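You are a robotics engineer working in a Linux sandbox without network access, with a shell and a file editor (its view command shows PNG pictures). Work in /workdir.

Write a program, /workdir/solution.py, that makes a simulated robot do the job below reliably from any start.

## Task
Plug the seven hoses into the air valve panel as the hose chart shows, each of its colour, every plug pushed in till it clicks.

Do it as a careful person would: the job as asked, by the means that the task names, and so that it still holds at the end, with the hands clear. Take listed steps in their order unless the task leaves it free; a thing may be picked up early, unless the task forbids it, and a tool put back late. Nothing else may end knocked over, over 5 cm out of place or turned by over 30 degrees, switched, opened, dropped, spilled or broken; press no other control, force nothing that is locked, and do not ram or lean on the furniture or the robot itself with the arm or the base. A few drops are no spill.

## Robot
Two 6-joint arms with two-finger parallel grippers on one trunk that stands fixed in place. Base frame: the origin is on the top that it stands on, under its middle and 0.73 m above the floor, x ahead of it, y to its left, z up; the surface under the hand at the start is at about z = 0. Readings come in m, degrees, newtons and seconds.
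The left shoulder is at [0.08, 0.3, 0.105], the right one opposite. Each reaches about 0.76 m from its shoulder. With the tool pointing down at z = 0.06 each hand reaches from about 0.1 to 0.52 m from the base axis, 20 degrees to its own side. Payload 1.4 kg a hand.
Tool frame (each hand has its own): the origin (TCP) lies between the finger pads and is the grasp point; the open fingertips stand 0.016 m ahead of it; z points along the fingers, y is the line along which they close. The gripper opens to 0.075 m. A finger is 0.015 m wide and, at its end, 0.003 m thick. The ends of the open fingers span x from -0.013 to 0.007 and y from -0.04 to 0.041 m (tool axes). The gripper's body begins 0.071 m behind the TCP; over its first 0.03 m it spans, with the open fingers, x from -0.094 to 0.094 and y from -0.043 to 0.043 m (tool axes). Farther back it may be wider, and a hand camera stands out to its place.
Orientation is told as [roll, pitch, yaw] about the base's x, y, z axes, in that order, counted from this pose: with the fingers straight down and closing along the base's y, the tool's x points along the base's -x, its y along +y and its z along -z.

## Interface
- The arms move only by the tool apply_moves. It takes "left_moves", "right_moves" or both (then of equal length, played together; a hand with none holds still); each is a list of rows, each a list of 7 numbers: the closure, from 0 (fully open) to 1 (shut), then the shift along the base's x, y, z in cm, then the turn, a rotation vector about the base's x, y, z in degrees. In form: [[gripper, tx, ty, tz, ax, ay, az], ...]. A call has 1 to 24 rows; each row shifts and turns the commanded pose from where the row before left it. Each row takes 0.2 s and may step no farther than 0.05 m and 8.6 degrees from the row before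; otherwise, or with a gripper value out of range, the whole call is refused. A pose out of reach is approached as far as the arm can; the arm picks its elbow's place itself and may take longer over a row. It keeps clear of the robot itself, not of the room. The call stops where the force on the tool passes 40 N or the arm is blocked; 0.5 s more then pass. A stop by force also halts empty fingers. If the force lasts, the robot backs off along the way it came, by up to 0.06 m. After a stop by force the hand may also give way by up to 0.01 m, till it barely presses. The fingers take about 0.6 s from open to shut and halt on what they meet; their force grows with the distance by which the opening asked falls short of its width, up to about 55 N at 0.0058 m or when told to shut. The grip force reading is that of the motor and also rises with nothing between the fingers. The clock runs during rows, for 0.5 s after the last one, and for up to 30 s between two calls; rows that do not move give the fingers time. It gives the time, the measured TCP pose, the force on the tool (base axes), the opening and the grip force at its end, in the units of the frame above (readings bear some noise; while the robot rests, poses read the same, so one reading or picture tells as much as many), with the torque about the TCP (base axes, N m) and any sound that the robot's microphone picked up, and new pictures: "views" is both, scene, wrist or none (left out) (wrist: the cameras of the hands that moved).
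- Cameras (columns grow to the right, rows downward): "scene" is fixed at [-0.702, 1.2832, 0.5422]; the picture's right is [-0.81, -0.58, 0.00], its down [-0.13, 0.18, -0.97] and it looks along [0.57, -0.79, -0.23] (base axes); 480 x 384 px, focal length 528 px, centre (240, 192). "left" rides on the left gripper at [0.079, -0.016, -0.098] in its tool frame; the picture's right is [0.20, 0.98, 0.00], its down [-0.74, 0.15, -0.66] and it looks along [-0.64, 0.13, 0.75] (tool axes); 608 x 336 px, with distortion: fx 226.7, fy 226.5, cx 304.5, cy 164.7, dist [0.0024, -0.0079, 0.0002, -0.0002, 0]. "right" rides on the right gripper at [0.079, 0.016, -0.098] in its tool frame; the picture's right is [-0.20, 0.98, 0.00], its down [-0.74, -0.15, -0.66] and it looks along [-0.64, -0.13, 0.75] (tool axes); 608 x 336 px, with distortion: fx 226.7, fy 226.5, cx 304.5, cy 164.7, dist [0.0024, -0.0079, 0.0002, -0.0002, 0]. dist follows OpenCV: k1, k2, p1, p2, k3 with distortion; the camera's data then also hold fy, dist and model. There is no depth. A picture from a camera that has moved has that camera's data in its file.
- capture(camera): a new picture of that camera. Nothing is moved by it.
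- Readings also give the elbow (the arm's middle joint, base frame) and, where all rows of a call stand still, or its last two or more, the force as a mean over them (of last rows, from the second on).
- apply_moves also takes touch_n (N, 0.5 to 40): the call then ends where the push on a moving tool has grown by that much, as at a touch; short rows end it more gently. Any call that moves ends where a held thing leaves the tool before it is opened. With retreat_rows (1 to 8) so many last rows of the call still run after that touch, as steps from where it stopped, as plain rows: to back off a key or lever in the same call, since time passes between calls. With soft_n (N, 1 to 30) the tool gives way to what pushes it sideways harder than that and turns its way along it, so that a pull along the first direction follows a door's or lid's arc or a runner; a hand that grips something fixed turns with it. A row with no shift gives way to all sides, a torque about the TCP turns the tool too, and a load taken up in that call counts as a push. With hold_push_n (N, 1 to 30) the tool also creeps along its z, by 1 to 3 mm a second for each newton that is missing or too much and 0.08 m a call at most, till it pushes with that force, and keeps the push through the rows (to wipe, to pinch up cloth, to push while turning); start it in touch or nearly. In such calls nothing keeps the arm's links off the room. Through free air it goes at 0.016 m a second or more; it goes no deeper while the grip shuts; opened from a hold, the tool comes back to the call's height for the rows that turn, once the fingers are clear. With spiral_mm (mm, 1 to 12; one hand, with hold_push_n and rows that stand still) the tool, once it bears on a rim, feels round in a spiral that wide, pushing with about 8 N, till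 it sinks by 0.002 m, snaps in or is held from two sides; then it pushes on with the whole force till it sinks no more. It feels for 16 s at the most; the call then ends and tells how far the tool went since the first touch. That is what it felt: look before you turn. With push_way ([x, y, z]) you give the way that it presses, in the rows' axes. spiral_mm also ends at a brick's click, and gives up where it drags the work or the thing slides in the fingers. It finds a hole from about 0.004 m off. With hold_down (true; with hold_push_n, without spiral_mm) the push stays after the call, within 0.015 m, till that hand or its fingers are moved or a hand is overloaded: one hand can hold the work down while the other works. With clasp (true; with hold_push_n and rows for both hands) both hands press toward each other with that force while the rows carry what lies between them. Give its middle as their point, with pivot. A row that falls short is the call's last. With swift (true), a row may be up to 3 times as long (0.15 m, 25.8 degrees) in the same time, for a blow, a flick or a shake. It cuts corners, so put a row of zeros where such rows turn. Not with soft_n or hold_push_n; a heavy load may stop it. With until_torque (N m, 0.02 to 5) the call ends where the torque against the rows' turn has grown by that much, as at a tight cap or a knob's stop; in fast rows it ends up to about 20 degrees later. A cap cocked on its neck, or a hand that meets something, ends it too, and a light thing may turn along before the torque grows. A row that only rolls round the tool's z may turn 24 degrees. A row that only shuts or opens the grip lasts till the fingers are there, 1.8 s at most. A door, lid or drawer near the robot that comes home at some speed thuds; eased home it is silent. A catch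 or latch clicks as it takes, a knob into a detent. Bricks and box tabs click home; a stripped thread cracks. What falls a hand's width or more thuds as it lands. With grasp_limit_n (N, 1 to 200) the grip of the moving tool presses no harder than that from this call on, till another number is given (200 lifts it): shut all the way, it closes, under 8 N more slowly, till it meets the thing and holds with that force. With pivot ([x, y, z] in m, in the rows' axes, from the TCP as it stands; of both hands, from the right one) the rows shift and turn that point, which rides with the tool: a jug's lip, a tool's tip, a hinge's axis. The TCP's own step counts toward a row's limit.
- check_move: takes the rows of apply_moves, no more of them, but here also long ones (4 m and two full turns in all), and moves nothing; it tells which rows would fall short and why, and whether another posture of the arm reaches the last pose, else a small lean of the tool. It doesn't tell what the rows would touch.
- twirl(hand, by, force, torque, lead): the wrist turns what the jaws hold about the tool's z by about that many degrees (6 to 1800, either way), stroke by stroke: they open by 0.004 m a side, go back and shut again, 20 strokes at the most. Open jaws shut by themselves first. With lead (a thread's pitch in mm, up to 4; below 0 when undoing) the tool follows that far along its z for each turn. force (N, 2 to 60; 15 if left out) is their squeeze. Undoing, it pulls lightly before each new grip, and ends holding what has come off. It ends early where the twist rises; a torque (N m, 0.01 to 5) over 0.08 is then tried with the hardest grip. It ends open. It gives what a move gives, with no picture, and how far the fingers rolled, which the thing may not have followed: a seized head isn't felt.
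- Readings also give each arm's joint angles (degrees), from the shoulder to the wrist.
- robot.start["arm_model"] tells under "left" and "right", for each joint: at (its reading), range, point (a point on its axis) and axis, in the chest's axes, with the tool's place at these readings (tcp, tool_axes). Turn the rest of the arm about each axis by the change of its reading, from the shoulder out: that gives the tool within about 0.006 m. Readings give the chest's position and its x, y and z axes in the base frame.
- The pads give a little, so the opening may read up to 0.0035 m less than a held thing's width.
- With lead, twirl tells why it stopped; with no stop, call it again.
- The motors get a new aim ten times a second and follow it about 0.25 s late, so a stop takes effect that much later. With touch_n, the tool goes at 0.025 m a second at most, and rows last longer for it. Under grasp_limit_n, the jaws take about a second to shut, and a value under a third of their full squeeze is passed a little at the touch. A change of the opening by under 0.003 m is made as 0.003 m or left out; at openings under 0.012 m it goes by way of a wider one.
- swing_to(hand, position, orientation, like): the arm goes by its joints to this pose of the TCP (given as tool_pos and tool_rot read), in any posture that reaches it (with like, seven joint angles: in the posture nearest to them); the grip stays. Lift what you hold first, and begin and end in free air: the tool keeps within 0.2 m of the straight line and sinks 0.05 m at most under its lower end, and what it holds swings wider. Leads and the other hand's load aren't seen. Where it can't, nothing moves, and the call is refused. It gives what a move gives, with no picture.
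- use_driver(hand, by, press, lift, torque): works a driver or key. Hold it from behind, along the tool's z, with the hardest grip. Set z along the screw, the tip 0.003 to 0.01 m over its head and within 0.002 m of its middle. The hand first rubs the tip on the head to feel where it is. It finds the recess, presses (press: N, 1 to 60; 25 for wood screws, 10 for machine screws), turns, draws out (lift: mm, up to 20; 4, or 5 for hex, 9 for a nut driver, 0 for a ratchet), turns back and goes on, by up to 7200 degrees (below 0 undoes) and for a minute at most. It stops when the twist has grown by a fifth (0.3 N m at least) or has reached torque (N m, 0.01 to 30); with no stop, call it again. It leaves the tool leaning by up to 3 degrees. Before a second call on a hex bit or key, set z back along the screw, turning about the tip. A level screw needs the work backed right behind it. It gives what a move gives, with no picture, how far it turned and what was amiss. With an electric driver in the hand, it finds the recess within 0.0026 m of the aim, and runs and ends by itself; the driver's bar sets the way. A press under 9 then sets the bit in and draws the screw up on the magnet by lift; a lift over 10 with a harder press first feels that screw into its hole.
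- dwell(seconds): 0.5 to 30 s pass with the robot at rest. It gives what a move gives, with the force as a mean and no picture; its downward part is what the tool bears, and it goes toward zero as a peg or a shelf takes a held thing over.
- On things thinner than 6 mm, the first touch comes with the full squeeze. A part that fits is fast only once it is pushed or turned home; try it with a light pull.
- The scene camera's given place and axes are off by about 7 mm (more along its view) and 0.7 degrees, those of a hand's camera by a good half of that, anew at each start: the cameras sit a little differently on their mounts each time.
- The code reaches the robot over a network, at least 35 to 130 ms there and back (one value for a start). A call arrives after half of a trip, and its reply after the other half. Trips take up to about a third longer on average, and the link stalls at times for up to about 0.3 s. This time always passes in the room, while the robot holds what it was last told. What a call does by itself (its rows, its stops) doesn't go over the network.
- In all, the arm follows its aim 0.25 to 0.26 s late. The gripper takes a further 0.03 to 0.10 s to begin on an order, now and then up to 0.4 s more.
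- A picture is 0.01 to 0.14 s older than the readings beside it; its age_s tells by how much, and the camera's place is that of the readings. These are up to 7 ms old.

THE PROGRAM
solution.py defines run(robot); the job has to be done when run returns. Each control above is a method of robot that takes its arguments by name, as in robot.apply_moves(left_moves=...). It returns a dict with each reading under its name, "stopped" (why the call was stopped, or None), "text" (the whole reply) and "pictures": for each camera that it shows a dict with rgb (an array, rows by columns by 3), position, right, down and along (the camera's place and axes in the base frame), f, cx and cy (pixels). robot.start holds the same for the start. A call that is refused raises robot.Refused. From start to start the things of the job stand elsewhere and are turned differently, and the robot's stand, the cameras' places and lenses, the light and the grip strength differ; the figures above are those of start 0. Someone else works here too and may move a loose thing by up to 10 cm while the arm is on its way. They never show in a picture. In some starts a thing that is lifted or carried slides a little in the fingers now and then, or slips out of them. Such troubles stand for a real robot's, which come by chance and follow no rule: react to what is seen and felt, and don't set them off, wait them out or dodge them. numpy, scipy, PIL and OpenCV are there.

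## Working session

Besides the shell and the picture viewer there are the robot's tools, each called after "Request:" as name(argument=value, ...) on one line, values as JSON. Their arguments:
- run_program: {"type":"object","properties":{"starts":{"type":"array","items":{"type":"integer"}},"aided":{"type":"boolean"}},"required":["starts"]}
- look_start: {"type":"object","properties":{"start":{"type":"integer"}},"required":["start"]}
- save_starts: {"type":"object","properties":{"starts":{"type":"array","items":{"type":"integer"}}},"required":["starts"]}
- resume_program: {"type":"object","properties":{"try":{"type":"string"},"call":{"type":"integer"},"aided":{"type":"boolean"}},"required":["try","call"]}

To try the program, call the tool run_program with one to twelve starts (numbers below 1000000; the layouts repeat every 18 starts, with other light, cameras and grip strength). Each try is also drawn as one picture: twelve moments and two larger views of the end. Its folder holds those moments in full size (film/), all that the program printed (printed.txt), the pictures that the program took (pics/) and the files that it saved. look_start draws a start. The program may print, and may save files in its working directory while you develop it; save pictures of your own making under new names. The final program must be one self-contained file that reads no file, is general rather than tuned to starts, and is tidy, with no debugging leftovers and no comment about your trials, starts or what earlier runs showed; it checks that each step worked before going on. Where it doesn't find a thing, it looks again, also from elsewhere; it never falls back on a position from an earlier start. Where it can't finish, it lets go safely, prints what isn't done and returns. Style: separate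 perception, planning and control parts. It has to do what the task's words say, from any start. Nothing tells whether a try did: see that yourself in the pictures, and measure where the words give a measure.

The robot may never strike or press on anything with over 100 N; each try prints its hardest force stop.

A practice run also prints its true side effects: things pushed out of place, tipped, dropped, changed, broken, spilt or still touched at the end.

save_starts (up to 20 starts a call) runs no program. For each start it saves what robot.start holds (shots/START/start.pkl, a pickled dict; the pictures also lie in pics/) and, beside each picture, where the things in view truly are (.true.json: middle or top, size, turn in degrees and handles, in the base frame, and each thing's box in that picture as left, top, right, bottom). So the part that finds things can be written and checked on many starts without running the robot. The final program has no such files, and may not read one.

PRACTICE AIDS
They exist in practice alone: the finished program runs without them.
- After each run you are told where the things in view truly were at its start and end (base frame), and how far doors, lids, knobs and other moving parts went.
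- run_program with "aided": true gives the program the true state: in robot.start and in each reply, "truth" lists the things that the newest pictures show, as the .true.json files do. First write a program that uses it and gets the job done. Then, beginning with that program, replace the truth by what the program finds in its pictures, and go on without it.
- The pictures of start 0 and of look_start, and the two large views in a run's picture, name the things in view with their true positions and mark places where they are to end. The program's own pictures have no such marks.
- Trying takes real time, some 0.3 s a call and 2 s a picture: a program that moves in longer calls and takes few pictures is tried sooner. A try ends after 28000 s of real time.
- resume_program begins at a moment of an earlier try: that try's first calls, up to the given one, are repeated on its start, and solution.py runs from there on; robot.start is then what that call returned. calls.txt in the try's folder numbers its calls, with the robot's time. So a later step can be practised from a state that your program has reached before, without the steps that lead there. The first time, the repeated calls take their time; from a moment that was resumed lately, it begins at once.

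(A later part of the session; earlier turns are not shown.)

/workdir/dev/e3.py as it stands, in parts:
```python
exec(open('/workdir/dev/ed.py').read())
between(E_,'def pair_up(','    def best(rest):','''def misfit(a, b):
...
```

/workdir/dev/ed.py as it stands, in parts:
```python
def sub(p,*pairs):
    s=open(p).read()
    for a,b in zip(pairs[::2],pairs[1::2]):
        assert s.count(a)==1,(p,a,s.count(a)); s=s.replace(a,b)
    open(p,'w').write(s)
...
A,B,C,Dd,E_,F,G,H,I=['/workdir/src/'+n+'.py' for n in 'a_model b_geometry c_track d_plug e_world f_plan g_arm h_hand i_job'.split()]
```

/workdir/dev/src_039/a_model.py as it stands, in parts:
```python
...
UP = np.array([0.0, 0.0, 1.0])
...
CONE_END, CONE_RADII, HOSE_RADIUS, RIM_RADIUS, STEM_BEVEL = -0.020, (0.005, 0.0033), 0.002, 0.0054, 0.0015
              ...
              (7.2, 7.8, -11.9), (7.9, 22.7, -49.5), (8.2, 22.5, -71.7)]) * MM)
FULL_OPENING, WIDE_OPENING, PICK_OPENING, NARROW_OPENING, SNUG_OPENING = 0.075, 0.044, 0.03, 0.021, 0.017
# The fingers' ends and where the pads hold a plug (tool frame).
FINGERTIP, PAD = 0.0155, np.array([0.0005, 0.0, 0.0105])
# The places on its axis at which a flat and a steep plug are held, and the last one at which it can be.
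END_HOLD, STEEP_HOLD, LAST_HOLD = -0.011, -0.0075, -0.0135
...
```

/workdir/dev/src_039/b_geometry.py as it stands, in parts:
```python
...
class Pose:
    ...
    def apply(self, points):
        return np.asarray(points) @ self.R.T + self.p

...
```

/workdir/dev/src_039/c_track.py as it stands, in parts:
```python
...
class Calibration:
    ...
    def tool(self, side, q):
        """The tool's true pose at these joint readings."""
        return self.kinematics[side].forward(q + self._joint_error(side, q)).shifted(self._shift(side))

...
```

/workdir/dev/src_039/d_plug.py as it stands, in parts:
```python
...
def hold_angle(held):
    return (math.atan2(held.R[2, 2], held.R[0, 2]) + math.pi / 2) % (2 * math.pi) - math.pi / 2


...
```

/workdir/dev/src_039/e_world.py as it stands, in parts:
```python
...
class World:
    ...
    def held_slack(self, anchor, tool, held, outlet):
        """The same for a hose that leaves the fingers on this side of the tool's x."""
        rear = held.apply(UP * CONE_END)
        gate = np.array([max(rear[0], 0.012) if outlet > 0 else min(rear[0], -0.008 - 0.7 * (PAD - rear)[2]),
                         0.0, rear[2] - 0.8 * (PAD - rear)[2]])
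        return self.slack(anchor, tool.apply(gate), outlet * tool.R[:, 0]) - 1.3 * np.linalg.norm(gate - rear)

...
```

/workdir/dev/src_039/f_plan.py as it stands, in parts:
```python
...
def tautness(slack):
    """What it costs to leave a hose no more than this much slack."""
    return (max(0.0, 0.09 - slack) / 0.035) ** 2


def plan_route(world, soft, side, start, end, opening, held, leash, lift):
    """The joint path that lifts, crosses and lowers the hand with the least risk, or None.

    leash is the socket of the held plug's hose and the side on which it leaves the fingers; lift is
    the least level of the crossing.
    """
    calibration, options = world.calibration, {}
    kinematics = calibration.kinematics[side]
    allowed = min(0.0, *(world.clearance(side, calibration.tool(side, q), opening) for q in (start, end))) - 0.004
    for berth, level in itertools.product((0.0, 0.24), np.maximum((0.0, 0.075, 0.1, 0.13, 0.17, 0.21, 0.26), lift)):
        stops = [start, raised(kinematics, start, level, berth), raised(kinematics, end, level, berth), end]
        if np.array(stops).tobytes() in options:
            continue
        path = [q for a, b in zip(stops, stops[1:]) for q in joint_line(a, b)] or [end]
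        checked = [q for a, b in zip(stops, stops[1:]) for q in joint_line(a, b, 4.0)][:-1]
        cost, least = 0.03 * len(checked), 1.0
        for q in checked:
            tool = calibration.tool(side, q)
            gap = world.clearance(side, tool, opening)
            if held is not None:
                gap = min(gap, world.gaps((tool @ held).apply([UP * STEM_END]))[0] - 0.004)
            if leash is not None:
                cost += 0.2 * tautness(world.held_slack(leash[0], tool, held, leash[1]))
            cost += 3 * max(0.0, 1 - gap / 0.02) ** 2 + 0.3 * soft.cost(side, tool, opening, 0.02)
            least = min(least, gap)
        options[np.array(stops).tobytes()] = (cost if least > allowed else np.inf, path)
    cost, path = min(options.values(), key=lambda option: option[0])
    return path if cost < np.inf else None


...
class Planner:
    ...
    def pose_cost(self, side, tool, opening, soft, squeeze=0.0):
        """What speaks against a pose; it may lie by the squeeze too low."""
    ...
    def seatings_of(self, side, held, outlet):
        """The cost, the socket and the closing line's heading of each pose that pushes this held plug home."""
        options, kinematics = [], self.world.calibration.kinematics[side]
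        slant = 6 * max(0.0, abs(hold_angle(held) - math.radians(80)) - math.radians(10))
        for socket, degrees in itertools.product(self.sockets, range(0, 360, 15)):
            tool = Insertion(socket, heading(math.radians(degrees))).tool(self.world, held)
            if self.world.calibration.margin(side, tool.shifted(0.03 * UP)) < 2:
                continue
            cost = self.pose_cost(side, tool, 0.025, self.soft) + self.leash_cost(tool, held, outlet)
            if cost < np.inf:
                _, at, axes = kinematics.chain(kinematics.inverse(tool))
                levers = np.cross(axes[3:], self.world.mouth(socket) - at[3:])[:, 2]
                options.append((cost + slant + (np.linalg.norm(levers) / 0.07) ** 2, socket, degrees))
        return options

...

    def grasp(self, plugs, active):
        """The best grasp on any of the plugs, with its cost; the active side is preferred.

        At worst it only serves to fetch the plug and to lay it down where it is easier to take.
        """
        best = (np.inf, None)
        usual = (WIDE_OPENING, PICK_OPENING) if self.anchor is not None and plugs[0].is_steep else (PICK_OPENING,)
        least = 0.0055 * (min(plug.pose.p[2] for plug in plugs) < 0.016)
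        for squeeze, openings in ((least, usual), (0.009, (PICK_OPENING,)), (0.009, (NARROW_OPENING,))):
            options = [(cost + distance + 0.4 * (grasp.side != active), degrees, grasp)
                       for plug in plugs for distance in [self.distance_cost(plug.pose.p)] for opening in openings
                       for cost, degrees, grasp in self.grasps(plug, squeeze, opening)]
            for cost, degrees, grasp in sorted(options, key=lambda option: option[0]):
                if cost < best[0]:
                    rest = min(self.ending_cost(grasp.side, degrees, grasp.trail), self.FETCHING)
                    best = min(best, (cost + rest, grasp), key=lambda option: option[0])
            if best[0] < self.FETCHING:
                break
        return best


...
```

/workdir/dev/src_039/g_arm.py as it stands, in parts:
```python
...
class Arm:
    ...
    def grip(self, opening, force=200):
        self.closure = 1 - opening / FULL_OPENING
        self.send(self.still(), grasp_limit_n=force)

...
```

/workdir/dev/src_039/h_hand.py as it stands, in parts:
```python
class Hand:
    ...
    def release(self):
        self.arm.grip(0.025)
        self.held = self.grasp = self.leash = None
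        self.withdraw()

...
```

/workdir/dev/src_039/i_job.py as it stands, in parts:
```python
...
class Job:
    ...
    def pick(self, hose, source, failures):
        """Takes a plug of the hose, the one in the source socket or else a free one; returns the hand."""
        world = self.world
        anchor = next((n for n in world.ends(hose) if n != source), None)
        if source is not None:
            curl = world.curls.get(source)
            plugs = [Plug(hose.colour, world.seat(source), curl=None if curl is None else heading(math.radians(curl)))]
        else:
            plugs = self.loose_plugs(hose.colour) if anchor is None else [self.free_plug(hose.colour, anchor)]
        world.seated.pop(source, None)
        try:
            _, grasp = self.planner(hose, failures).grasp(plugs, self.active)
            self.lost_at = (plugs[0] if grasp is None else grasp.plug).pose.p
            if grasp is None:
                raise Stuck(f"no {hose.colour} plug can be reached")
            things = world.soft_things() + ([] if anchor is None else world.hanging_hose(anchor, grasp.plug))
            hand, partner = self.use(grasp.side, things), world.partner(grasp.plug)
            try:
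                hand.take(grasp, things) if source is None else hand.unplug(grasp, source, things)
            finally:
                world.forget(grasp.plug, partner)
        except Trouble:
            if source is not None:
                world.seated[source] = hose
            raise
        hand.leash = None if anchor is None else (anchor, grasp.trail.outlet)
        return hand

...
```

```bash
cd /workdir; cat src/e_world.py src/g_arm.py
```

```text
# ======================================================================================
# Planning: what stands where
# ======================================================================================

@functools.cache
def hand_model(side, opening):
    """The hand as boxes in the tool frame, points on them, and the room that each point needs."""
    x0, thickness, z0, z1 = FINGER_STEPS.T
    finger = np.c_[x0, 0 * x0 + 0.0075, 0 * x0 + opening / 2, thickness + opening / 2, z0, z1]

    def mirrored(boxes):
        return boxes[:, [0, 1, 3, 2, 4, 5]] * [1, 1, -1, -1, 1, 1]

    boxes = np.vstack([finger, mirrored(finger), HAND_BOXES if side == "left" else mirrored(HAND_BOXES)])
    points = np.vstack([grid(*[np.linspace(low, high, 2 + int((high - low) / 0.016)) for low, high in box.reshape(3, 2)])
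                        for box in boxes])
    points = points[(box_distance(points, boxes).min(1) > -1e-6) & (points[:, 2] > -0.135)]
    return boxes, points, 0.06 * (FINGERTIP - points[:, 2])


@functools.cache
def solids(filled):
    """All that a hand can knock against on the panel, as boxes in the panel's frame."""
    collars = [(x - 0.008, x + 0.008, y - 0.008, y + 0.008, 0, COLLAR_TOP) for x, y in SOCKETS.values()]
    return np.vstack([panel_boxes(filled), collars, np.r_[PLATE, 0, PLATE_TOP]])


def misfit(a, b):
    """How unlike the two ends of an untouched hose these plugs lie."""
    gap = b.pose.p - a.pose.p
    return (abs(np.linalg.norm(gap) - PLUG_SPACING) / 0.03 + np.linalg.norm(a.axis - b.axis)
            + abs(gap @ (a.axis + b.axis)) / 0.1)


def pair_up(plugs):
    """The pairs among plugs of one colour that lie like the two ends of one hose."""
    def best(rest):
        if len(rest) < 2:
            return 0.0, []
        options = [best(rest[1:])]
        for other in rest[1:]:
            if misfit(rest[0], other) < 2:
                cost, pairs = best([plug for plug in rest[1:] if plug is not other])
                options.append((cost + misfit(rest[0], other) - 2, pairs + [(rest[0], other)]))
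        return min(options, key=lambda option: option[0])

    return best(list(plugs)[:10])[1]


class World:
    """The panel with its seated plugs and the ways that their hoses curl, the chart and the loose plugs."""

    def __init__(self, calibration):
        self.calibration = calibration
        self.dot, self.seated, self.curls, self.plugs = None, {}, {}, []

    def mouth(self, socket):
        return self.calibration.panel.apply(np.r_[SOCKETS[socket], COLLAR_TOP])

    def outlet(self, socket):
        """Where the hose leaves a plug that is seated in this socket."""
        return self.mouth(socket) + UP * (BODY_HALF - CONE_END)

    def seat(self, socket):
        return plug_pose(self.mouth(socket) + UP * BODY_HALF, -UP)

    def note(self, plug):
        """Enters a loose plug in place of what was known there; returns whether it is new."""
        twins = [other for other in self.loose(plug.colour) if np.linalg.norm(other.pose.p - plug.pose.p) < 0.015]
        self.forget(*twins)
        self.plugs.append(plug)
        return not twins

    def forget(self, *plugs):
        self.plugs = [plug for plug in self.plugs if plug not in plugs]

    def loose(self, colour):
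        return [plug for plug in self.plugs if plug.colour == colour]

    def pairs(self):
        return [pair for colour in COLOURS for pair in pair_up(self.loose(colour))]

    def partner(self, plug):
        return next((b if a is plug else a for a, b in self.pairs() if plug in (a, b)), None)

    def curl(self, plug):
        """The direction in which this plug's hose bends by itself, or None."""
        partner = self.partner(plug)
        return plug.curl if partner is None else unit(partner.pose.p - plug.pose.p)

    def unbegun(self, colour):
        """How many hoses of this colour are in no socket."""
        return sum(hose.colour == colour and not self.ends(hose) for hose in CHART)

    def rested(self, plug):
        """The plug set on the table or the plate, if it was seen to be in it or just over it."""
        rings = BODY_RINGS + CONE_RINGS + STEM_RINGS
        points = self.calibration.panel.local(plug.pose.apply([UP * z for _, z in rings]))
        floor = PLATE_TOP * (box_distance(points, np.r_[PLATE, -1, 1][None])[:, 0] < -0.002)
        gap = (points[:, 2] - floor - np.array(rings)[:, 0] * math.sqrt(1 - min(1.0, plug.axis[2] ** 2))).min()
        return Plug(plug.colour, plug.pose.shifted(-gap * UP * (gap < 0.003)), plug.score)

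    def ends(self, hose):
        return [socket for socket, other in self.seated.items() if other == hose]

    def slack(self, anchor, point, way):
        """How much hose is left over if it runs from its socket to a point that it leaves in this direction."""
        chord = self.outlet(anchor) - point
        bends = np.arccos(np.clip([-unit(chord)[2], unit(chord) @ way], -1, 1))
        return HOSE_LENGTHS[self.seated[anchor].colour] - np.linalg.norm(chord) - 0.016 * (bends - np.sin(bends)).sum()

    def held_slack(self, anchor, tool, held, outlet):
        """The same for a hose that leaves the fingers on this side of the tool's x."""
        rear = held.apply(UP * CONE_END)
        gate = np.array([max(rear[0], 0.012) if outlet > 0 else min(rear[0], -0.008 - 0.7 * (PAD - rear)[2]),
                         0.0, rear[2] - 0.8 * (PAD - rear)[2]])
        return self.slack(anchor, tool.apply(gate), outlet * tool.R[:, 0]) - 1.3 * np.linalg.norm(gate - rear)

    def chart_gap(self, points):
        """Distance from the chart's stand; without its dot, from wherever it may be."""
        x, y, z = self.calibration.panel.local(points).T
        front, beside = PLATE[1] + 0.005, np.abs(y + 0.01) - 0.34
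        if self.dot is not None:
            front = np.maximum(front, self.dot[0] - CHART_FOOT - 0.13 * np.abs(y - self.dot[1]))
            beside = np.maximum(y - self.dot[1] - CHART_LEFT, self.dot[1] - CHART_RIGHT - y)
        ahead = (front - x) * math.cos(CHART_LEAN) + z * math.sin(CHART_LEAN)
        return np.max([ahead, beside, z - CHART_TOP], axis=0)

    def gaps(self, points):
        """Each point's distance from the nearest hard thing."""
        posts = np.linalg.norm(points[:, None, :2] - POSTS[:, :2], axis=2) - POSTS[:, 2]
        gaps = np.min([points[:, 2], self.chart_gap(points), np.maximum(posts, points[:, 2:] - POSTS[:, 3]).min(1)], 0)
        local = self.calibration.panel.local(points)
        near = (local[:, 2] < 0.11) & (np.abs(local[:, :2]) < (0.18, 0.22)).all(1)
        gaps[near] = np.minimum(gaps[near], box_distance(local[near], solids(tuple(self.seated))).min(1, initial=1.0))
        return gaps

    def clearance(self, side, tool, opening):
        _, points, room = hand_model(side, opening)
        return (self.gaps(tool.apply(points)) - room).min()

    def headroom(self, side, tool, opening):
        """How far the hand can sink before it meets the table or the panel."""
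        points, boxes = self.calibration.panel.local(tool.apply(hand_model(side, opening)[1])), solids(tuple(self.seated))
        over = ((points[:, None, :2] > boxes[:, [0, 2]]) & (points[:, None, :2] < boxes[:, [1, 3]])).all(2)
        return (points[:, 2] - (over * boxes[:, 5]).max(1)).min()

    def soft_things(self, without=None):
        """Points on the hoses and loose plugs, each with what it costs to touch it."""
        things = [(np.zeros((0, 3)), 0.0)]
        for hose in CHART:
            if len(self.ends(hose)) == 2:
                a, b = map(self.outlet, self.ends(hose))
                things.append((hose_curve(a, UP, b, UP, HOSE_LENGTHS[hose.colour]), 0.1))
        for a, b in self.pairs():
            if without not in (a, b):
                things.append((hose_curve(a.rear, -a.axis, b.rear, -b.axis, HOSE_LENGTHS[a.colour]), 0.5))
        things += [(plug.pose.apply(np.outer(np.linspace(CONE_END, STEM_END, 6), UP)), 1.0)
                   for plug in self.plugs if plug is not without]
        return things

    def hanging_hose(self, anchor, plug=None):
        """The same for a hose with one plug seated; without the other one, wherever it may hang."""
        if plug is not None:
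            return [] if plug.hose is None else [(plug.hose, 1.2)]
        start, length = self.outlet(anchor), HOSE_LENGTHS[self.seated[anchor].colour]
        return [(hose_curve(start, UP, start + HANGING_SPAN * heading(angle) - 0.02 * UP, UP, length),
                 0.25 if length < SHORT_HOSE else 0.05) for angle in np.arange(6) * math.pi / 3]


class SoftThings:
    """Tells how badly a hand would brush against things that give way."""

    def __init__(self, things):
        self.points = np.vstack([points for points, _ in things])
        self.weights = np.concatenate([np.full(len(points), weight) for points, weight in things])

    def cost(self, side, tool, opening, margin=0.01):
        local = tool.local(self.points)
        near = (np.abs(local - [0, 0, -0.08]) < np.add((0.1, 0.065, 0.1), margin)).all(1)
        gaps = box_distance(local[near], hand_model(side, opening)[0]).min(1, initial=1.0)
        return float(np.clip(1 - gaps / margin, 0, 1) @ self.weights[near])


class PlugSearch:
    """The search within a radius for a plug in any posture that is not among the known ones.

    With an anchor it has to be the free plug of the hose in that socket. places tells where to look next.
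    """

    def __init__(self, world, colour, middle, radius, likely, anchor):
        self.world, self.colour, self.anchor, self.area = world, colour, anchor, (middle, radius)
        self.likely, self.views, self.plug, self.sure = likely * (1, 1, 0), [], None, False
        self.places = self.likely + grid((-0.05, 0, 0.05), (-0.05, 0, 0.05), [0.015])

    def is_new(self, points):
        new = np.ones(len(points), bool)
        for plug in self.world.loose(self.colour) if self.world.unbegun(self.colour) else []:
            new &= np.linalg.norm((points - plug.pose.p)[:, :2], axis=1) > 0.022
        for socket in self.world.seated:
            new &= np.linalg.norm(points - self.world.seat(socket).p, axis=1) > 0.018
        return new

    def allowed(self, points):
        middle, radius = self.area
        return ((self.world.gaps(points) > 0.003) & (np.linalg.norm((points - middle)[:, :2], axis=1) < radius)
                & self.is_new(points))

    def lies_in_a_pair(self, plug):
        """Whether a view shows the plug beside another one, as the two of an untouched hose lie."""
        def distance(points):
            return np.linalg.norm((points - plug.pose.p)[..., :2], axis=-1)

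        return any(distance(one.pose.p) < 0.025 and misfit(one, other) < 1 for view in self.views for one, other in
                   itertools.permutations(find_lying_plugs(view, self.colour, lambda points: distance(points) < 0.08), 2))

    def likelihood(self, plug):
        """How likely this is the wanted plug; zero or less if it is not to be taken for it."""
        if not self.is_new(plug.pose.p[None])[0]:
            return 0.0
        if self.anchor is None:
            return plug.score
        if self.world.unbegun(self.colour) and self.lies_in_a_pair(plug):
            return 0.0
        ties = np.mean([joined(view, self.colour, self.world.seat(self.anchor).p, plug.pose.p) for view in self.views])
        return plug.score + 0.3 * ties - 15 * max(0.0, -self.world.slack(self.anchor, plug.rear, -plug.axis))

    def best(self, views, least):
        found = [(self.likelihood(plug), plug) for plug in find_plugs(views, self.colour, self.allowed, *self.area)]
        likelihood, plug = max(found, key=lambda option: option[0], default=(0.0, None))
        return self.world.rested(plug) if likelihood > least else None

    def add(self, view):
        self.views.append(view)
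        if len(self.views) > 1:
            self.plug = self.best(self.views, 0.3) or (self.best(self.views[-2:], 0.75) if self.views[2:] else None)
        if self.plug is not None:
            self.places = self.plug.pose.apply(np.outer((-0.012, 0.0, 0.012), UP))
            if self.anchor is not None:
                self.plug.hose = trace_hose(self.views, self.colour, hose_curve(
                    self.world.outlet(self.anchor), UP, self.plug.rear, -self.plug.axis, HOSE_LENGTHS[self.colour]))
            shares = [plug_share(view, self.colour, self.plug.pose) or 0.0 for view in self.views]
            self.sure = sum(share > 0.5 for share in shares) >= 3 or self.plug.score > 0.88
            return
        middle, radius = self.area
        hints = plug_hints(self.views, self.colour, self.allowed, middle, radius)
        around = [middle * (1, 1, 0) + share * radius * heading(angle) + UP * z
                  for share, angle, z in grid((0.25, 0.5, 0.8), np.arange(12) * math.pi / 6, (0.01, 0.045))]
        self.places = hints[np.argsort(np.linalg.norm(hints - self.likely, axis=1))[:12]] if len(hints) else np.array(around)


# ======================================================================================
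# Control
# ======================================================================================

class Trouble(Exception):
    """A step has not worked out."""


class Stuck(Trouble):
    """Another try at the same step would fare no better."""


class HeldUp(Trouble):
    """A move did not get through, as when a hose has caught on the hand."""


class NoWay(Trouble):
    """A move was not begun, as it is out of reach or not free."""


def read_pose(reply, side):
    R = Rotation.from_euler("xyz", reply[side + "_tool_rot"], degrees=True).as_matrix()
    return Pose(np.array(reply[side + "_tool_pos"]), R @ np.diag([-1.0, 1.0, -1.0]))


def line(start, end, step=0.03, angle=0.11):
    """Poses on the straight way to the end, without the start."""
    twist = start.twist_to(end)
    count = max(1, math.ceil(np.linalg.norm(twist[:3]) / step), math.ceil(np.linalg.norm(twist[3:]) / angle))
    return [start.moved(twist * k / count) for k in range(1, count + 1)]


class Arm:
    """Moves one tool to true poses; each joint is led by as much as its friction holds it back."""

    FRICTION = np.array([0.39, 0.88, 0.92, 0.72, 0.53, 0.54])
    STIFFNESS = np.radians([80.0, 80.0, 80.0, 10.0, 10.0, 10.0])
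    SHOULDER = np.eye(6)[1]

    def __init__(self, robot, side, calibration):
        self.robot, self.side, self.calibration = robot, side, calibration
        self.kinematics = calibration.kinematics[side]
        self.lead, self.load, self.closure = np.zeros(6), np.zeros(6), 0.0
        self.clicks = self.pops = 0
        self._read(robot.start)
        self.goal = self.q

    def _read(self, reply):
        self.reply, self.time = reply, reply["time_s"]
        self.q = self.kinematics.inverse(read_pose(reply, self.side))
        self.width = reply[self.side + "_grip_width"]
        self.force = np.array(reply[self.side + "_contact_force"])
        self.clicks += "snap" in reply["text"] or "click" in reply["text"]
        self.pops += "pop" in reply["text"]
        self.calibration.arm_moved(self.side, self.q)

    @property
    def tool(self):
        return self.calibration.tool(self.side, self.q)

    def _rows(self, path, loads, eagerness):
        """Rows that lead the joints along a path, with the aim and the lead that they end on."""
        rows, lead, last = [], self.lead, self.goal
        aim = self.kinematics.forward(last + lead + self.load)
        for q, load in zip(path, loads):
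            lead = np.clip(lead + eagerness * (q - last), -self.FRICTION, self.FRICTION)
            last = q
            for pose in line(aim, self.kinematics.forward(q + lead + load), 0.048, 0.145):
                twist = aim.twist_to(pose)
                rows.append([self.closure, *(twist[:3] * 100), *np.degrees(twist[3:])])
                aim = pose
        return rows, lead

    def load_for(self, q, point, force):
        """How far the joints' aims must lie ahead for the tool to press with a force at a point."""
        _, at, axes = self.kinematics.chain(q)
        return np.cross(axes, point - at) @ force / self.STIFFNESS

    def send(self, rows, **options):
        moves = {self.side + "_moves": [[float(v) for v in row] for row in rows]}
        try:
            self._read(self.robot.apply_moves(**moves, **options))
        except self.robot.Refused as refusal:
            raise Trouble(f"a move was refused: {refusal}") from refusal
        return self.reply

    def still(self, count=1):
        return [[self.closure, 0, 0, 0, 0, 0, 0]] * count

    def follow(self, path, loads=None, rest=2, touching=False, eagerness=8, **options):
        """Runs through joint readings; returns why it was stopped, or None.

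        In free air it starts from where the arm is; in touch, from where it was last aimed.
        """
        if not touching:
            self.goal = self.q
        loads = [np.zeros(6)] * len(path) if loads is None else loads
        rows, self.lead = self._rows(path, loads, eagerness)
        rows += self.still(rest)
        self.goal, self.load = path[-1], loads[-1]
        for first in range(0, len(rows), 24):
            stopped = self.send(rows[first:first + 24], **options)["stopped"]
            if stopped:
                self.goal, self.load = self.q, np.zeros(6)
                if "now the measured one" in stopped:
                    self.lead = np.zeros(6)
                return stopped
        return None

    def arrives(self):
        """Whether the tool is near where it was last sent, if need be after a short wait."""
        for wait in (3, 0):
            twist = self.kinematics.forward(self.q).twist_to(self.kinematics.forward(self.goal))
            if np.linalg.norm(twist[:3]) < 0.025 and np.linalg.norm(twist[3:]) < 0.14:
                return True
            if wait:
                self.send(self.still(wait))
        return False

    def dip_way(self, point):
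        """How a point of the tool moves for each degree that the shoulder alone lowers it."""
        _, at, axes = self.kinematics.chain(self.q)
        return np.cross(axes[1], point - at[1]) * math.pi / 180

    def dip(self, point, depth, force, touching=False):
        """Lowers a point by the shoulder alone, with the other joints at ease, so that it keeps its way."""
        start = self.goal if touching else self.q
        step = self.SHOULDER * (depth / -self.dip_way(point)[2] + self.load_for(self.q, point, -force * UP))
        self.follow([start + step * share for share in (0.2, 0.5, 1)], [(self.SHOULDER - 1) * self.lead] * 3,
                    rest=1, touching=touching, eagerness=1e4)

    def rise(self, point, height):
        """Ends a dip and lifts the point by this much."""
        shoulder = self.q + height / self.dip_way(point)[2]
        self.follow([np.where(self.SHOULDER, shoulder, self.goal)], [self.load], rest=1, touching=True, eagerness=1e4)

    def nudge(self, point, twist):
        """Shifts and turns a point a little before a dip, with as few joints reversing as can be."""
        _, at, axes = self.kinematics.chain(self.q)
        weights, way = np.diag([1, 1, 0.35, 0.02, 0.02, 0.005]), self.dip_way(point)
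        weights[:2, 2] = -way[:2] / way[2]
        effect = math.pi / 180 * weights @ np.vstack([np.cross(axes, point - at).T, axes.T])
        doubt, options = (effect ** 2).sum(0), []
        for used in grid(*[(0, 1)] * 6):
            step = np.linalg.solve((effect * used).T @ (effect * used) + np.diag(0.06 * doubt),
                                   (effect * used).T @ weights @ twist)
            turning = np.abs(np.sign(step) - self.lead / self.FRICTION) * used
            options.append((((effect @ step - weights @ twist) ** 2).sum()
                            + doubt @ (0.06 * step ** 2 + 0.01 * turning ** 2 + 0.015 * used), step * used))
        step = min(options, key=lambda option: option[0])[1]
        self.follow([self.q + step], [-self.lead * (step == 0)], rest=1, eagerness=1e4)

    def grip(self, opening, force=200):
        self.closure = 1 - opening / FULL_OPENING
        self.send(self.still(), grasp_limit_n=force)

    def picture(self):
        """What the hand's camera shows past the gripper, posed in the tool frame."""
        view = View(self.robot.capture(camera=self.side)["pictures"][self.side]).at(self.calibration.mount(self.side))
        return view.cut_off(gripper_horizon(view, self.side, self.width))
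```

```bash
cd /workdir; sed -n 286,302p src/f_plan.py; cat dev/trace.py; cat dev/t44.py; cat dev/f.sh
```

```text
        return cost

    def free_landings(self):
        """Where the hose's free plug may come to rest: costs and places.

        A long hose is best laid straight out to the side, where its plug stays off the panel if it springs back.
        """
        mouth, options = self.world.mouth(self.anchor) * (1, 1, 0), []
        outward = self.world.calibration.panel.R[:, 1] * np.sign(SOCKETS[self.anchor][1])
        seated = np.reshape([self.world.mouth(n) * (1, 1, 0) - mouth
                             for n in self.world.seated if n != self.anchor], (-1, 3))
        spans = [HANGING_SPAN] if self.length < SHORT_HOSE else np.arange(self.length - TRAIL_SLACK, 0.12, -0.045)
        for angle, span in grid(np.radians(np.arange(0, 360, 15)), spans):
            way = heading(angle)
            across = np.linalg.norm(seated - np.outer(np.clip(seated @ way, 0, span), way), axis=1)
            place = mouth + span * way + UP * 0.01


# ---------------- dev harness ----------------
import pickle, time, traceback, os, sys, types
np.set_printoptions(suppress=True, precision=1, linewidth=220)
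SPY=None; T0=time.time(); DEPTH=[0]; D=math.degrees
def log(*a):
    with open('dev.txt','a') as f: print('[%d]'%(SPY.n if SPY else 0)+' '*DEPTH[0],*a,file=f)
class Spy:
    def __init__(s,robot,n0=0):
        s.r=robot; s.start=robot.start; s.Refused=robot.Refused; s.n=n0; s.truth=[]; s.t=0; s.pics=0; s.last=None
    def __getattr__(s,name):
        if name.startswith('__'): raise AttributeError(name)
        f=getattr(s.r,name)
        def g(**k):
            try: r=f(**k)
            except s.Refused as e: log('REFUSED',e); raise
            s.n+=1; s.t=r.get('time_s',s.t)
            if name=='capture': s.truth=r.get('truth',[]); s.pics+=1; cv2.imwrite('p%04d_%s.jpg'%(s.n,k['camera']),r["pictures"][k["camera"]]['rgb'][...,2::-1],[1,92])
            if r.get('stopped'): log('STOP',r['stopped'][:70])
            for l in r['text'].split('\n'):
                if not l.startswith(('left_','right_','time_s','chest','stopped','left joints','right joints')) and 'stops so far' not in l and name!='capture' and l.strip(): log('>',l[:200])
            return r
        return g
    def __reduce__(s): return (dict,())
def hs(h): return 'none' if h is None else 'p%s phi %.0f along %.1f'%(h.p*1000,D(hold_angle(h)),hold_place(h)*1000)
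def ps(p): return 'none' if p is None else '%s %s ax%s sc %.2f'%(p.colour,(p.pose.p*1000).round(),(p.axis*10),p.score)
def near_truth(colour,x):
    P=[t for t in SPY.truth if t['name']==colour+' hose plug']
    if not P: return None
    return min(P,key=lambda t:np.linalg.norm(np.array(t['centre'])-x))
def ts(colour,pose):
    x=pose.apply(UP*0.0031); t=near_truth(colour,x)
    return '' if t is None else '| truth d%s tilt %s (est %.0f)'%(((np.array(t['centre'])-x)*1000).round(),t['tilt'],D(math.acos(min(1,abs(pose.R[2,2])))))
def wrap(owner,name,before=None,after=None):
    f=owner[name] if isinstance(owner,dict) else getattr(owner,name)
    def g(*a,**k):
        if before: log(name,before(*a,**k))
        DEPTH[0]+=1; t=time.time()
        try: r=f(*a,**k)
        except Trouble as e:
            if not hasattr(e,'said'): e.said=1; log('TROUBLE',name,e)
            raise
        finally: DEPTH[0]-=1
        if after: log(name,'->',after(r,*a,**k),'(%.1fs)'%(time.time()-t) if time.time()-t>1.5 else '')
        return r
    if isinstance(owner,dict): owner[name]=g
    else: setattr(owner,name,g)
def tl(T): return '%s h %.0f lean %.0f'%((T.p*1000).round(),D(math.atan2(-T.R[0,1],T.R[1,1])),D(math.acos(min(1,-T.R[2,2]))))
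def tipof(h,i): return ((h.arm.tool@h.held).apply(UP*STEM_END)-h.world.mouth(i.socket))*1000
def save_ck(job,*a):
    JOB[0]=job; vp={s:h.viewpoints for s,h in job.hands.items()}
    for h in job.hands.values(): h.viewpoints=None; h.arm.reply=None
    pickle.dump(job,open('ck_%d.pkl'%SPY.n,'wb'))
    if not os.path.exists('lens.pkl'): pickle.dump({s:v.lens for s,v in vp.items()},open('lens.pkl','wb'))
    for s,h in job.hands.items(): h.viewpoints=vp[s]
    return '==== %s sim %.0f real %.0f pics %d'%(a,SPY.t,time.time()-T0,SPY.pics)
G=globals()
_fhp=fit_held_plug
def fit_held_plug(view,colour,expected,miss,leeway):
    h=JOB[0].hands[JOB[0].active]; v=copy.copy(view); v.grey=v.colours=None; v.horizon=v.horizon>0
    with open('held.pkl','ab') as f: pickle.dump((SPY.n,h.side,v,colour,expected,h.arm.tool,SPY.truth,h.arm.width),f)
    r=_fhp(view,colour,expected,miss,leeway)
    if not r[1] and abs(hold_angle(expected)-1.45)<0.5: log('UNCLEAR',hs(r[0]))
    return r
JOB=[None]; COST=[0]
_gr=Planner.grasp
def _gr2(*a):
    r=_gr(*a); COST[0]=r[0]; return r
Planner.grasp=_gr2
wrap(Job,'plug_in',save_ck)
wrap(Job,'find_panel',None,lambda r,j:'%d views %s'%(len(r),j.calibration.state[:3]*1000))
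wrap(Job,'survey',None,lambda r,j,*a,**k:'%s dot %s'%([len(j.world.loose(c)) for c in COLOURS],j.world.dot is not None))
wrap(Job,'scan',None,lambda r,j,*a:ps(r.plug)+(ts(r.colour,r.plug.pose) if r.plug else '')+' views %d sure %d'%(len(r.views),r.sure))
def _lo(h,sw):
    tool=sw.pose(h.world,h.held,1.0)[0]; f=h.arm.follow; out=[]
    def g(*a,**k):
        r=f(*a,**k); d=h.arm.tool.apply(PAD)-tool.apply(PAD); i=sw.inward(h.world); out.append(np.array([-d@i,d@np.cross(UP,i),d[2]])*1000); return r
    h.arm.follow=g
    try: return _lean(h,sw)
    finally: del h.arm.follow; log('lean short',*out,'grip %.1f w %.1f'%(h.arm.reply[h.side+'_grasp_force'],h.arm.width*1000))
_lean=Hand.lean_on; Hand.lean_on=_lo
wrap(G,'points_back',None,lambda r,*a:r)
_co=Hand.close_on
def _co2(h,*a):
    try: _co(h,*a)
    except Trouble: log('CLOSED w %.1f dz %.1f'%(h.arm.width*1000,(h.arm.tool.p-a[0].tool.p)[2]*1000)); raise
Hand.close_on=_co2
wrap(Job,'find_chart',None,lambda r,j:j.world.dot is not None)
wrap(Hand,'brush',lambda h,m,w:w)
wrap(Hand,'gauge',None,lambda r,*a:r)
wrap(Hand,'draw_out',None,lambda r,*a:r)
wrap(G,'find_plugs',None,lambda r,v,*a:'%d views: '%len(v)+'; '.join(ps(p) for p in r))
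wrap(Hand,'take',lambda h,g,t:'%s %s | %s | tool %s o %.0f ol %d cost %.1f gap %.0f side %.0f'%(g.side,ps(g.plug),hs(g.held),tl(g.tool),g.opening*1000,g.trail.outlet,COST[0],-1 if g.plug.hose is None else 1000*box_distance(g.tool.local(g.plug.hose[:-2]),hand_model(g.side,g.opening)[0]).min(),D(math.asin(abs(g.closing[2])))),lambda r,h,*a:'%s w %.1f'%(hs(h.held),h.arm.width*1000))
wrap(Hand,'unplug',lambda h,g,n,t:'%s from %d | %s | tool %s'%(g.side,n,hs(g.held),tl(g.tool)),lambda r,h,*a:'%s w %.1f'%(hs(h.held),h.arm.width*1000))
wrap(Job,'inspect',lambda j:'',lambda r,j:sorted(j.world.seated))
wrap(G,'plug_share',None,lambda r,v,c,p:'%s %s %s'%(c,(p.p*1000).round(),r))
_hrun=Hand.run
def _hr(h,path,*o):
    try: _hrun(h,path,*o)
    except Trouble:
        log('HELD UP q',h.arm.q,'goal',path[-1],'from',path[0],len(path),repr(h.arm.reply['text'][:900])); raise
Hand.run=_hr
wrap(Hand,'find_again',None,lambda r,h,g,drop=0:'%s %s drop %.1f err %s %s'%(r,ps(g.plug),drop*1000,(g.tool.p-h.arm.tool.p)*1000,ts(g.plug.colour,g.plug.pose)))
wrap(Hand,'measure_held',None,lambda r,h,*a:'%s w %.1f %s'%(hs(h.held),h.arm.width*1000,ts(h.grasp.plug.colour,h.arm.tool@h.held)))
wrap(Hand,'stand_up',lambda h,s,t:'%s %s sense %d slope %.0f end %.0f'%('wall' if s.spot.place[2]<0.0135 else 'inner',(s.spot.place[:2]*1000).round(),s.sense,D(s.slope),D(s.angle)))
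wrap(Hand,'insert',lambda h,i,t:'%d %s land %s curl %s'%(i.socket,tl(i.tool(h.world,h.held)),None if i.landing is None else (i.landing*1000).round(),i.curl),lambda r,*a:r)
def tl2(h): return np.degrees((h.arm.tool@h.held).R[:2,2])
INS=[None]
_ins=Hand.insert
def _i2(h,i,t): INS[0]=i; return _ins(h,i,t)
Hand.insert=_i2
wrap(Hand,'press',None,lambda r,h,e,s,*a:'%s tip %s tilt %s F %s w %.1f'%(s[-1][:2],tipof(h,INS[0]),tl2(h),h.arm.force,h.arm.width*1000))
NN=[0]
_nd=Arm.nudge
def _n2(a,p,t):
    NN[0]+=1; q,l,T=a.q,a.lead,a.tool; _nd(a,p,t)
    with open('nudge.pkl','ab') as f: pickle.dump((SPY.n,a.side,q,l,a.goal,a.lead,a.q,t,a.tool.apply(T.local(p))-p),f)
Arm.nudge=_n2
def _dp(h,*d):
    a=tipof(h,INS[0]); r=_dip(h,*d); log('dip after %d nudges from %s to %s tilt %s F %s'%(NN[0],a,tipof(h,INS[0]),tl2(h),h.arm.force)); NN[0]=0; return r
_dip=Hand.dip; Hand.dip=_dp
def _sp(r,h):
    d=h.arm.tool.twist_to(r[1]); x=h.held.apply(UP*STEM_END)
    with open('flex.pkl','ab') as f: pickle.dump((h.side,h.arm.q,h.arm.tool,r[1],x,h.arm.force,h.arm.goal,h.arm.load,h.arm.lead),f)
    return 'flex %s rot %s F %s'%((r[1].apply(x)-h.tip)*1000,np.degrees(d[3:]),h.arm.force)
wrap(Hand,'see_pressed',None,_sp)
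_look=Hand.look
def look(h):
    x=np.array([0,0,0.045]); a=h.arm.tool.apply(x); v=_look(h); d=(h.arm.tool.apply(x)-a)*1000
    if h.held is not None: log('look moved',d)
    return v
Hand.look=look
wrap(Hand,'put_down',lambda h,T,t:'none' if T is None else tl(T))
wrap(Hand,'travel',None,lambda r,h,T,*a,**k:'%s %s F %s'%(h.side,tl(T),h.arm.force))
for n in ('run','glide','joints'): wrap(Hand,n)
_run=run
def run(robot):
    global SPY
    m=types.ModuleType('<run_path>'); m.__dict__.update(globals()); sys.modules['<run_path>']=m
    SPY=Spy(robot,RESUME[1] if RESUME else 0)
    try:
        if not RESUME: _run(SPY)
        else:
            job=pickle.load(open('/workdir/runs/%s/ck_%d.pkl'%RESUME,'rb')); job.robot=SPY
            lens=pickle.load(open('/workdir/runs/%s/lens.pkl'%RESUME[0],'rb'))
            for s,h in job.hands.items(): h.arm.__dict__.setdefault('pops',0); h.arm.robot=SPY; h.viewpoints=Viewpoints(job.world,s,lens[s])
            job.prepare=lambda:None
            del job.prepare; Job.prepare=lambda j:None
            job.run(); job.finish()
    except Stop: log('stopped by harness')
    except Exception: log(traceback.format_exc()); print(traceback.format_exc()[-400:])
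    log('END sim %.0f real %.0f pics %d'%(SPY.t,time.time()-T0,SPY.pics))
class Stop(BaseException): pass
COUNT=[0]
_plug_in=Job.plug_in
def _limited(*a):
    COUNT[0]+=1
    if SPY.t>min(LIMIT,1000+300*sum(map(a[0].is_done,CHART))): save_ck(a[0]); raise Stop
    return _plug_in(*a)
Job.plug_in=_limited
# t44.py RUN CK ANCHOR colour x y z ax ay az : route after a second take
__name__='<run_path>'; import sys; ARGS=sys.argv[1:]; sys.argv=['x','v']; exec(open('/workdir/dev/t10.py').read())
def case(run,ck,anchor,p,ax):
    job=pickle.load(open('/workdir/runs/%s/ck_%d.pkl'%(run,ck),'rb')); w=job.world; hose=w.seated[anchor]; cal=w.calibration
    pl=Plug(hose.colour,plug_pose(np.array(p)*MM,unit(np.array(ax,float))))
    pl.hose=hose_curve(w.outlet(anchor),UP,pl.rear,-pl.axis,HOSE_LENGTHS[hose.colour])
    P=Planner(w,hose,0); cost,g=P.grasp([pl],None); P=Planner(w,hose,0)
    q=cal.joints(g.side,g.tool.shifted(0.04*UP)); c2,sw=P.swivel(g.side,g.held,g.trail,q); c3,ins=P.insertion(g.side,g.held,g.trail,q)
    goal=sw.pose(w,g.held,0,0.008)[0].shifted(0.025*UP) if c2<c3 else ins.lookout(w,g.held)
    print(run,ck,g.side,'cost %.1f phi %.0f lean %.0f'%(cost,D(hold_angle(g.held)),D(math.acos(-g.tool.R[2,2]))),g.trail,(goal.p*1000).round())
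    path=plan_route(w,SoftThings(w.soft_things()),g.side,q,cal.joints(g.side,goal),0.013,g.held,(anchor,g.trail.outlet),0.0)
    heel=np.array([-0.06,0,-0.055])
    T=[cal.tool(g.side,x) for x in [q]+path]
    print(' z',[round(t.p[2]*1000) for t in T]); print(' slack',[round(1000*w.held_slack(anchor,t,g.held,g.trail.outlet)) for t in T])
    print(' heel slack',[round(1000*(w.slack(anchor,t.apply(heel),-t.R[:,0])-np.linalg.norm(heel-g.held.apply(UP*CONE_END)))) for t in T])
case('039_start91',518,2,(239,12,26),(2.4,1.5,-9.6))
case('039_start91',617,1,(240,47,26),(2.2,1.9,-9.6))
case('039_start91',702,3,(242,6,26),(1.1,-0.1,-9.9))
f () 
{ 
    awk -v a=$2 -v b=$3 -F'[][]' '$2+0>=a && $2+0<=b' runs/039_start$1/dev.txt | grep -v -E "dip after|look moved|plug_share|press ->|see_pressed|gauge|find_plugs" | cut -c1-${4:-190}
}
```

```bash
cd /workdir; cat dev/t10.py | head -20; time python3 dev/t44.py; cat dev/t45.py
```

```text
exec(open('dev/lib.py').read())
PL=pickle.load(open('dev/plugs.pkl','rb'))
D=math.degrees
def step(w,hose,plugs,anchor,tag):
    cal=w.calibration; t=time.time(); P=Planner(w,hose,0)
    cost,g=P.grasp(plugs,None)
    if g is None: print('   ',tag,hose,'NONE',[p.pose.p.round(2) for p in plugs]); return
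    touch=0 if g.plug.hose is None else SoftThings([(g.plug.hose,1.0)]).cost(g.side,g.tool,g.opening)
    o=w.partner(g.plug); w.forget(g.plug,o); P=Planner(w,hose,0)
    q=cal.joints(g.side,g.tool); c2,sw=P.swivel(g.side,g.held,g.trail,q); c3,ins=P.insertion(g.side,g.held,g.trail,q); held=g.held; ws=''; ol=g.trail.outlet
    if c2<c3:
        tool,held,tip=sw.pose(w,g.held,1.0); q=cal.joints(g.side,tool); c3,ins=P.insertion(g.side,held,g.trail,q)
        ws='| %s %.0f>%.0f'%('W%s'%(sw.spot.place*1000).round().astype(int),D(sw.slope),D(sw.angle))
        if anchor: ws+=' sl %.0f %.0f'%(1000*w.held_slack(anchor,*sw.pose(w,g.held,0)[:2],ol),1000*w.held_slack(anchor,tool,held,ol))
    if ins is None: print('   ',tag,hose,'NOINS %.1f'%cost); return
    if V or cost>(9 if anchor else 14):
        land='' if ins.landing is None else 'curl %s land %.0f'%(ins.curl,np.angle(complex(*(ins.landing-w.mouth(ins.socket))[:2]),deg=True)%360)
        print('   ',tag,hose.colour[0],'%.1f'%cost,g.side[0],'phi %.0f lean %.0f'%(D(hold_angle(g.held)),D(math.acos(-g.tool.R[2,2]))),'o%.0f touch %.1f'%(g.opening*1000,touch) if anchor else '',ws,'| ins',ins.socket,'%.1f'%c3,land if not anchor else 'sl %.0f'%(1000*w.held_slack(anchor,ins.tool(w,held),held,ol)),'WIND' if P.winding_cost(g.side,q,cal.joints(g.side,ins.tool(w,held)),ol) else '','%.0fs'%(time.time()-t))
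    w.seated[ins.socket]=hose
    return ins
039_start91 518 left cost 5.5 phi 40 lean 54 Trail(outlet=-1, curl=None) [304.  93.  79.]
 z [80, 98, 117, 136, 133, 130, 129, 128, 127, 128, 129, 132, 106, 79]
 slack [146, 135, 120, 104, 116, 127, 135, 141, 141, 138, 131, 122, 139, 147]
 heel slack [18, 2, -14, -31, -21, -11, -1, 6, 12, 14, 14, 10, 36, 61]
039_start91 617 left cost 4.1 phi 40 lean 54 Trail(outlet=-1, curl=None) [304. 103.  82.]
 z [80, 103, 127, 151, 175, 171, 168, 166, 165, 164, 164, 166, 169, 173, 143, 112, 82]
 slack [145, 130, 110, 89, 67, 77, 86, 93, 99, 102, 102, 100, 96, 88, 118, 147, 170]
 heel slack [17, -3, -24, -46, -68, -59, -51, -43, -38, -34, -32, -34, -38, -45, -15, 15, 46]
039_start91 702 right cost 3.9 phi 40 lean 55 Trail(outlet=-1, curl=None) [305. -62.  82.]
 z [80, 104, 129, 154, 180, 176, 172, 169, 167, 165, 165, 165, 166, 167, 170, 173, 143, 112, 82]
 slack [147, 131, 109, 86, 62, 70, 78, 85, 91, 95, 99, 100, 100, 98, 94, 89, 118, 147, 170]
 heel slack [23, 1, -23, -47, -72, -65, -58, -51, -46, -41, -38, -35, -35, -36, -40, -45, -15, 15, 46]
import re,glob,sys,math,numpy as np
exec(open('/workdir/src/a_model.py').read())
rows=[]
for d in sorted(glob.glob('/workdir/runs/03[6-9]_start*')+glob.glob('/workdir/runs/04[4-9]_start*')):
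    try: L=open(d+'/dev.txt').read().split('\n')
    except: continue
    seated={}; 
    for i,l in enumerate(L):
        m=re.search(r"plug_in ==== \(Hose\(colour='(\w+)', sockets=\((\d+), (\d+)\)\), (\w+)",l)
        if m: col,hose,src=m[1],(int(m[2]),int(m[3])),m[4]; ol=None; un=False
        m=re.search(r"take [lr].* ol (-?\d)",l)
        if m: ol=int(m[1])
        m=re.search(r"unplug [lr]\w+ from (\d+).* h (-?\d+)",l)
        if m: un=(int(m[1]),int(m[2]))
        m=re.search(r"unplug -> ",l)
        if m: seated.pop(un[0],None)
        m=re.search(r"socket (\d+) has come",l)
        m=re.search(r"inspect -> \[(.*)\]",l)
        if m: seated={k:v for k,v in seated.items() if str(k) in m[1].split(', ')}
        m=re.search(r"\] +insert (\d+) .* h (-?\d+) lean (\d+)",l)
        if m: sock,h,lean=int(m[1]),int(m[2]),int(m[3])
        if 'insert -> True' in l:
            a=[k for k,v in seated.items() if v==hose]
            if a:
                x=-np.array([math.cos(math.radians(h)),math.sin(math.radians(h))]); to=SOCKETS[a[0]]-SOCKETS[sock]
                if un:
                    x0=-np.array([math.cos(math.radians(un[1])),math.sin(math.radians(un[1]))]); ol=1 if x0@(SOCKETS[a[0]]-SOCKETS[un[0]])>0 else -1
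                ang=math.degrees(math.atan2(x[0]*to[1]-x[1]*to[0],x@to))
                j=i+1
                while j<len(L) and 'travel ->' not in L[j]: j+=1
                bad=any('pop' in k or 'HELD' in k for k in L[i-2:j])
                rows.append((col,ol,abs(ang),bad,d[-11:],a[0],sock,round(ang)))
            seated[sock]=hose
for col in COLOURS:
  for ol in (1,-1):
    print(col,'outlet',ol,' '.join('%d%s'%(r[2],'!' if r[3] else '') for r in sorted(rows) if r[0]==col and r[1]==ol))
print([r for r in rows if r[3]])
real	0m10.063s
user	0m9.877s
sys	0m0.103s
```

```bash
cd /workdir; cat > /tmp/e1.py <<'EOF'
exec(open('/workdir/dev/ed.py').read())
sub(A,"FULL_OPENING, WIDE_OPENING, PICK_OPENING, NARROW_OPENING, SNUG_OPENING = 0.075, 0.044, 0.03, 0.021, 0.017\n",
"FULL_OPENING, WIDE_OPENING, PICK_OPENING, NARROW_OPENING, SNUG_OPENING = 0.075, 0.044, 0.03, 0.021, 0.017\n"
"# The opening round a seated plug: at a wider one, its hose can get in between the fingers' heels.\n"
"SOCKET_OPENING, RELEASE_OPENING = 0.023, 0.025\n",
"# The fingers' ends and where the pads hold a plug (tool frame).\nFINGERTIP, PAD = 0.0155, np.array([0.0005, 0.0, 0.0105])\n",
"# The fingers' ends, where the pads hold a plug, and the heel on which a hose can catch (tool frame).\n"
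"FINGERTIP, PAD, HEEL = 0.0155, np.array([0.0005, 0.0, 0.0105]), np.array([-0.06, 0.0, -0.055])\n")
sub(E_,'''    def chart_gap(self, points):''','''    def carried_slack(self, anchor, tool, held, outlet):
        """The same, but less where the hose may have caught on the fingers' heel."""
        slack = self.held_slack(anchor, tool, held, outlet)
        if outlet > 0 or not 0.4 < hold_angle(held) < 1.75:
            return slack
        caught = self.slack(anchor, tool.apply(HEEL), -tool.R[:, 0]) - np.linalg.norm(HEEL - held.apply(UP * CONE_END))
        return min(slack, caught + 0.07)

    def chart_gap(self, points):''')
sub(F,"cost += 0.2 * tautness(world.held_slack(leash[0], tool, held, leash[1]))","cost += 0.2 * tautness(world.carried_slack(leash[0], tool, held, leash[1]))",
'''    def grasp(self, plugs, active):
        """The best grasp on any of the plugs, with its cost; the active side is preferred.
''','''    def grasp(self, plugs, active, seated=False):
        """The best grasp on any of the plugs, with its cost; the active side is preferred.
''',
'''        for squeeze, openings in ((least, usual), (0.009, (PICK_OPENING,)), (0.009, (NARROW_OPENING,))):
''','''        manners = ((least, usual), (0.009, (PICK_OPENING,)), (0.009, (NARROW_OPENING,)))
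        for squeeze, openings in ((0.0, (SOCKET_OPENING,)),) if seated else manners:
''',
"cost = self.pose_cost(side, tool, 0.025, self.soft)","cost = self.pose_cost(side, tool, RELEASE_OPENING, self.soft)")
sub(H,"self.arm.grip(0.025)","self.arm.grip(RELEASE_OPENING)")
sub(I,".grasp(plugs, self.active)",".grasp(plugs, self.active, source is not None)")
EOF
python3 /tmp/e1.py; python3 dev/t44.py; grep -n "def hold_angle" -A8 src/d_plug.py; grep -n "def holding" -A12 src/d_plug.py;  python3 dev/t45.py
```

```text
039_start91 518 left cost 5.5 phi 40 lean 54 Trail(outlet=-1, curl=None) [304.  93.  79.]
 z [80, 98, 117, 136, 133, 130, 128, 127, 127, 128, 129, 132, 106, 79]
 slack [146, 136, 122, 106, 117, 128, 136, 141, 141, 138, 131, 122, 139, 147]
 heel slack [18, 3, -13, -30, -19, -10, -1, 7, 12, 14, 14, 10, 36, 61]
039_start91 617 left cost 4.1 phi 40 lean 54 Trail(outlet=-1, curl=None) [304. 103.  82.]
 z [80, 98, 116, 135, 131, 128, 125, 124, 123, 124, 126, 129, 133, 107, 82]
 slack [145, 134, 120, 104, 115, 124, 133, 139, 143, 144, 142, 136, 128, 151, 170]
 heel slack [17, 2, -14, -31, -21, -13, -5, 2, 6, 8, 7, 2, -5, 20, 46]
039_start91 702 right cost 3.9 phi 40 lean 55 Trail(outlet=-1, curl=None) [305. -62.  82.]
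 z [80, 99, 120, 140, 135, 131, 128, 126, 125, 124, 124, 125, 127, 129, 133, 107, 82]
 slack [147, 135, 118, 100, 109, 117, 124, 131, 136, 140, 142, 141, 139, 134, 128, 152, 170]
 heel slack [23, 5, -14, -33, -25, -18, -12, -6, -1, 2, 5, 5, 4, 0, -5, 20, 46]
310:def hold_angle(held):
311-    return (math.atan2(held.R[2, 2], held.R[0, 2]) + math.pi / 2) % (2 * math.pi) - math.pi / 2
312-
313-
314-def hold_place(held):
315-    return held.local(PAD)[2]
316-
317-
318-def swivelled(held, angle):
304:def holding(angle, along):
305-    """A plug in the tool frame, held at a place on its axis and turned from the tool's x towards its z."""
306-    axis = np.array([math.cos(angle), 0.0, math.sin(angle)])
307-    return Pose(PAD - along * axis, spin_frame(axis, np.array([0.0, 1.0, 0.0])))
308-
309-
310-def hold_angle(held):
311-    return (math.atan2(held.R[2, 2], held.R[0, 2]) + math.pi / 2) % (2 * math.pi) - math.pi / 2
312-
313-
314-def hold_place(held):
315-    return held.local(PAD)[2]
316-
red outlet 1 1 1 5 7 7 10 10 12 14 16 19 19 19 22 24 26 30 31 33 34 35 38 42 47 60 61! 76 76 76 76! 85 91 118 129 144 147! 161! 178 178
red outlet -1 1 9 16 18 31 31 32 33 43 50 58 69 74 81 82 87 88 97 105 106 113 118 118 120 131 131 134 136 161 162 163 174 175 175 177
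yellow outlet 1 15 16 17 18 19 41 49 50 73 76 77 77 78 78 79 79 81 83 91 92 92 93 96 104 130 164 176
yellow outlet -1 23 32 73 73 73 74 75 76 80 81 109 120 120 146 150 162
blue outlet 1 0 1 3 4 4 6 12 12 14 14! 14 16 19 20 29 48 49 77 90 91 91 108 134 134 150 150 154 169
blue outlet -1 10 52 57 58 77 80 82 83 87 90 91 92 94 95 126 127 146 150 151 158 158 164 164 169 170 170 170 170 171 171 171 171 172 172 173 175 178
[('blue', 1, 14.0, True, '036_start64', 2, 9, -14), ('red', 1, 61.53479190518829, True, '038_start77', 14, 12, -62), ('red', 1, 76.53479190518829, True, '038_start82', 12, 14, -77), ('red', 1, 147.4207123967945, True, '39_start103', 13, 11, 147), ('red', 1, 161.4207123967945, True, '39_start105', 13, 11, 161)]
```

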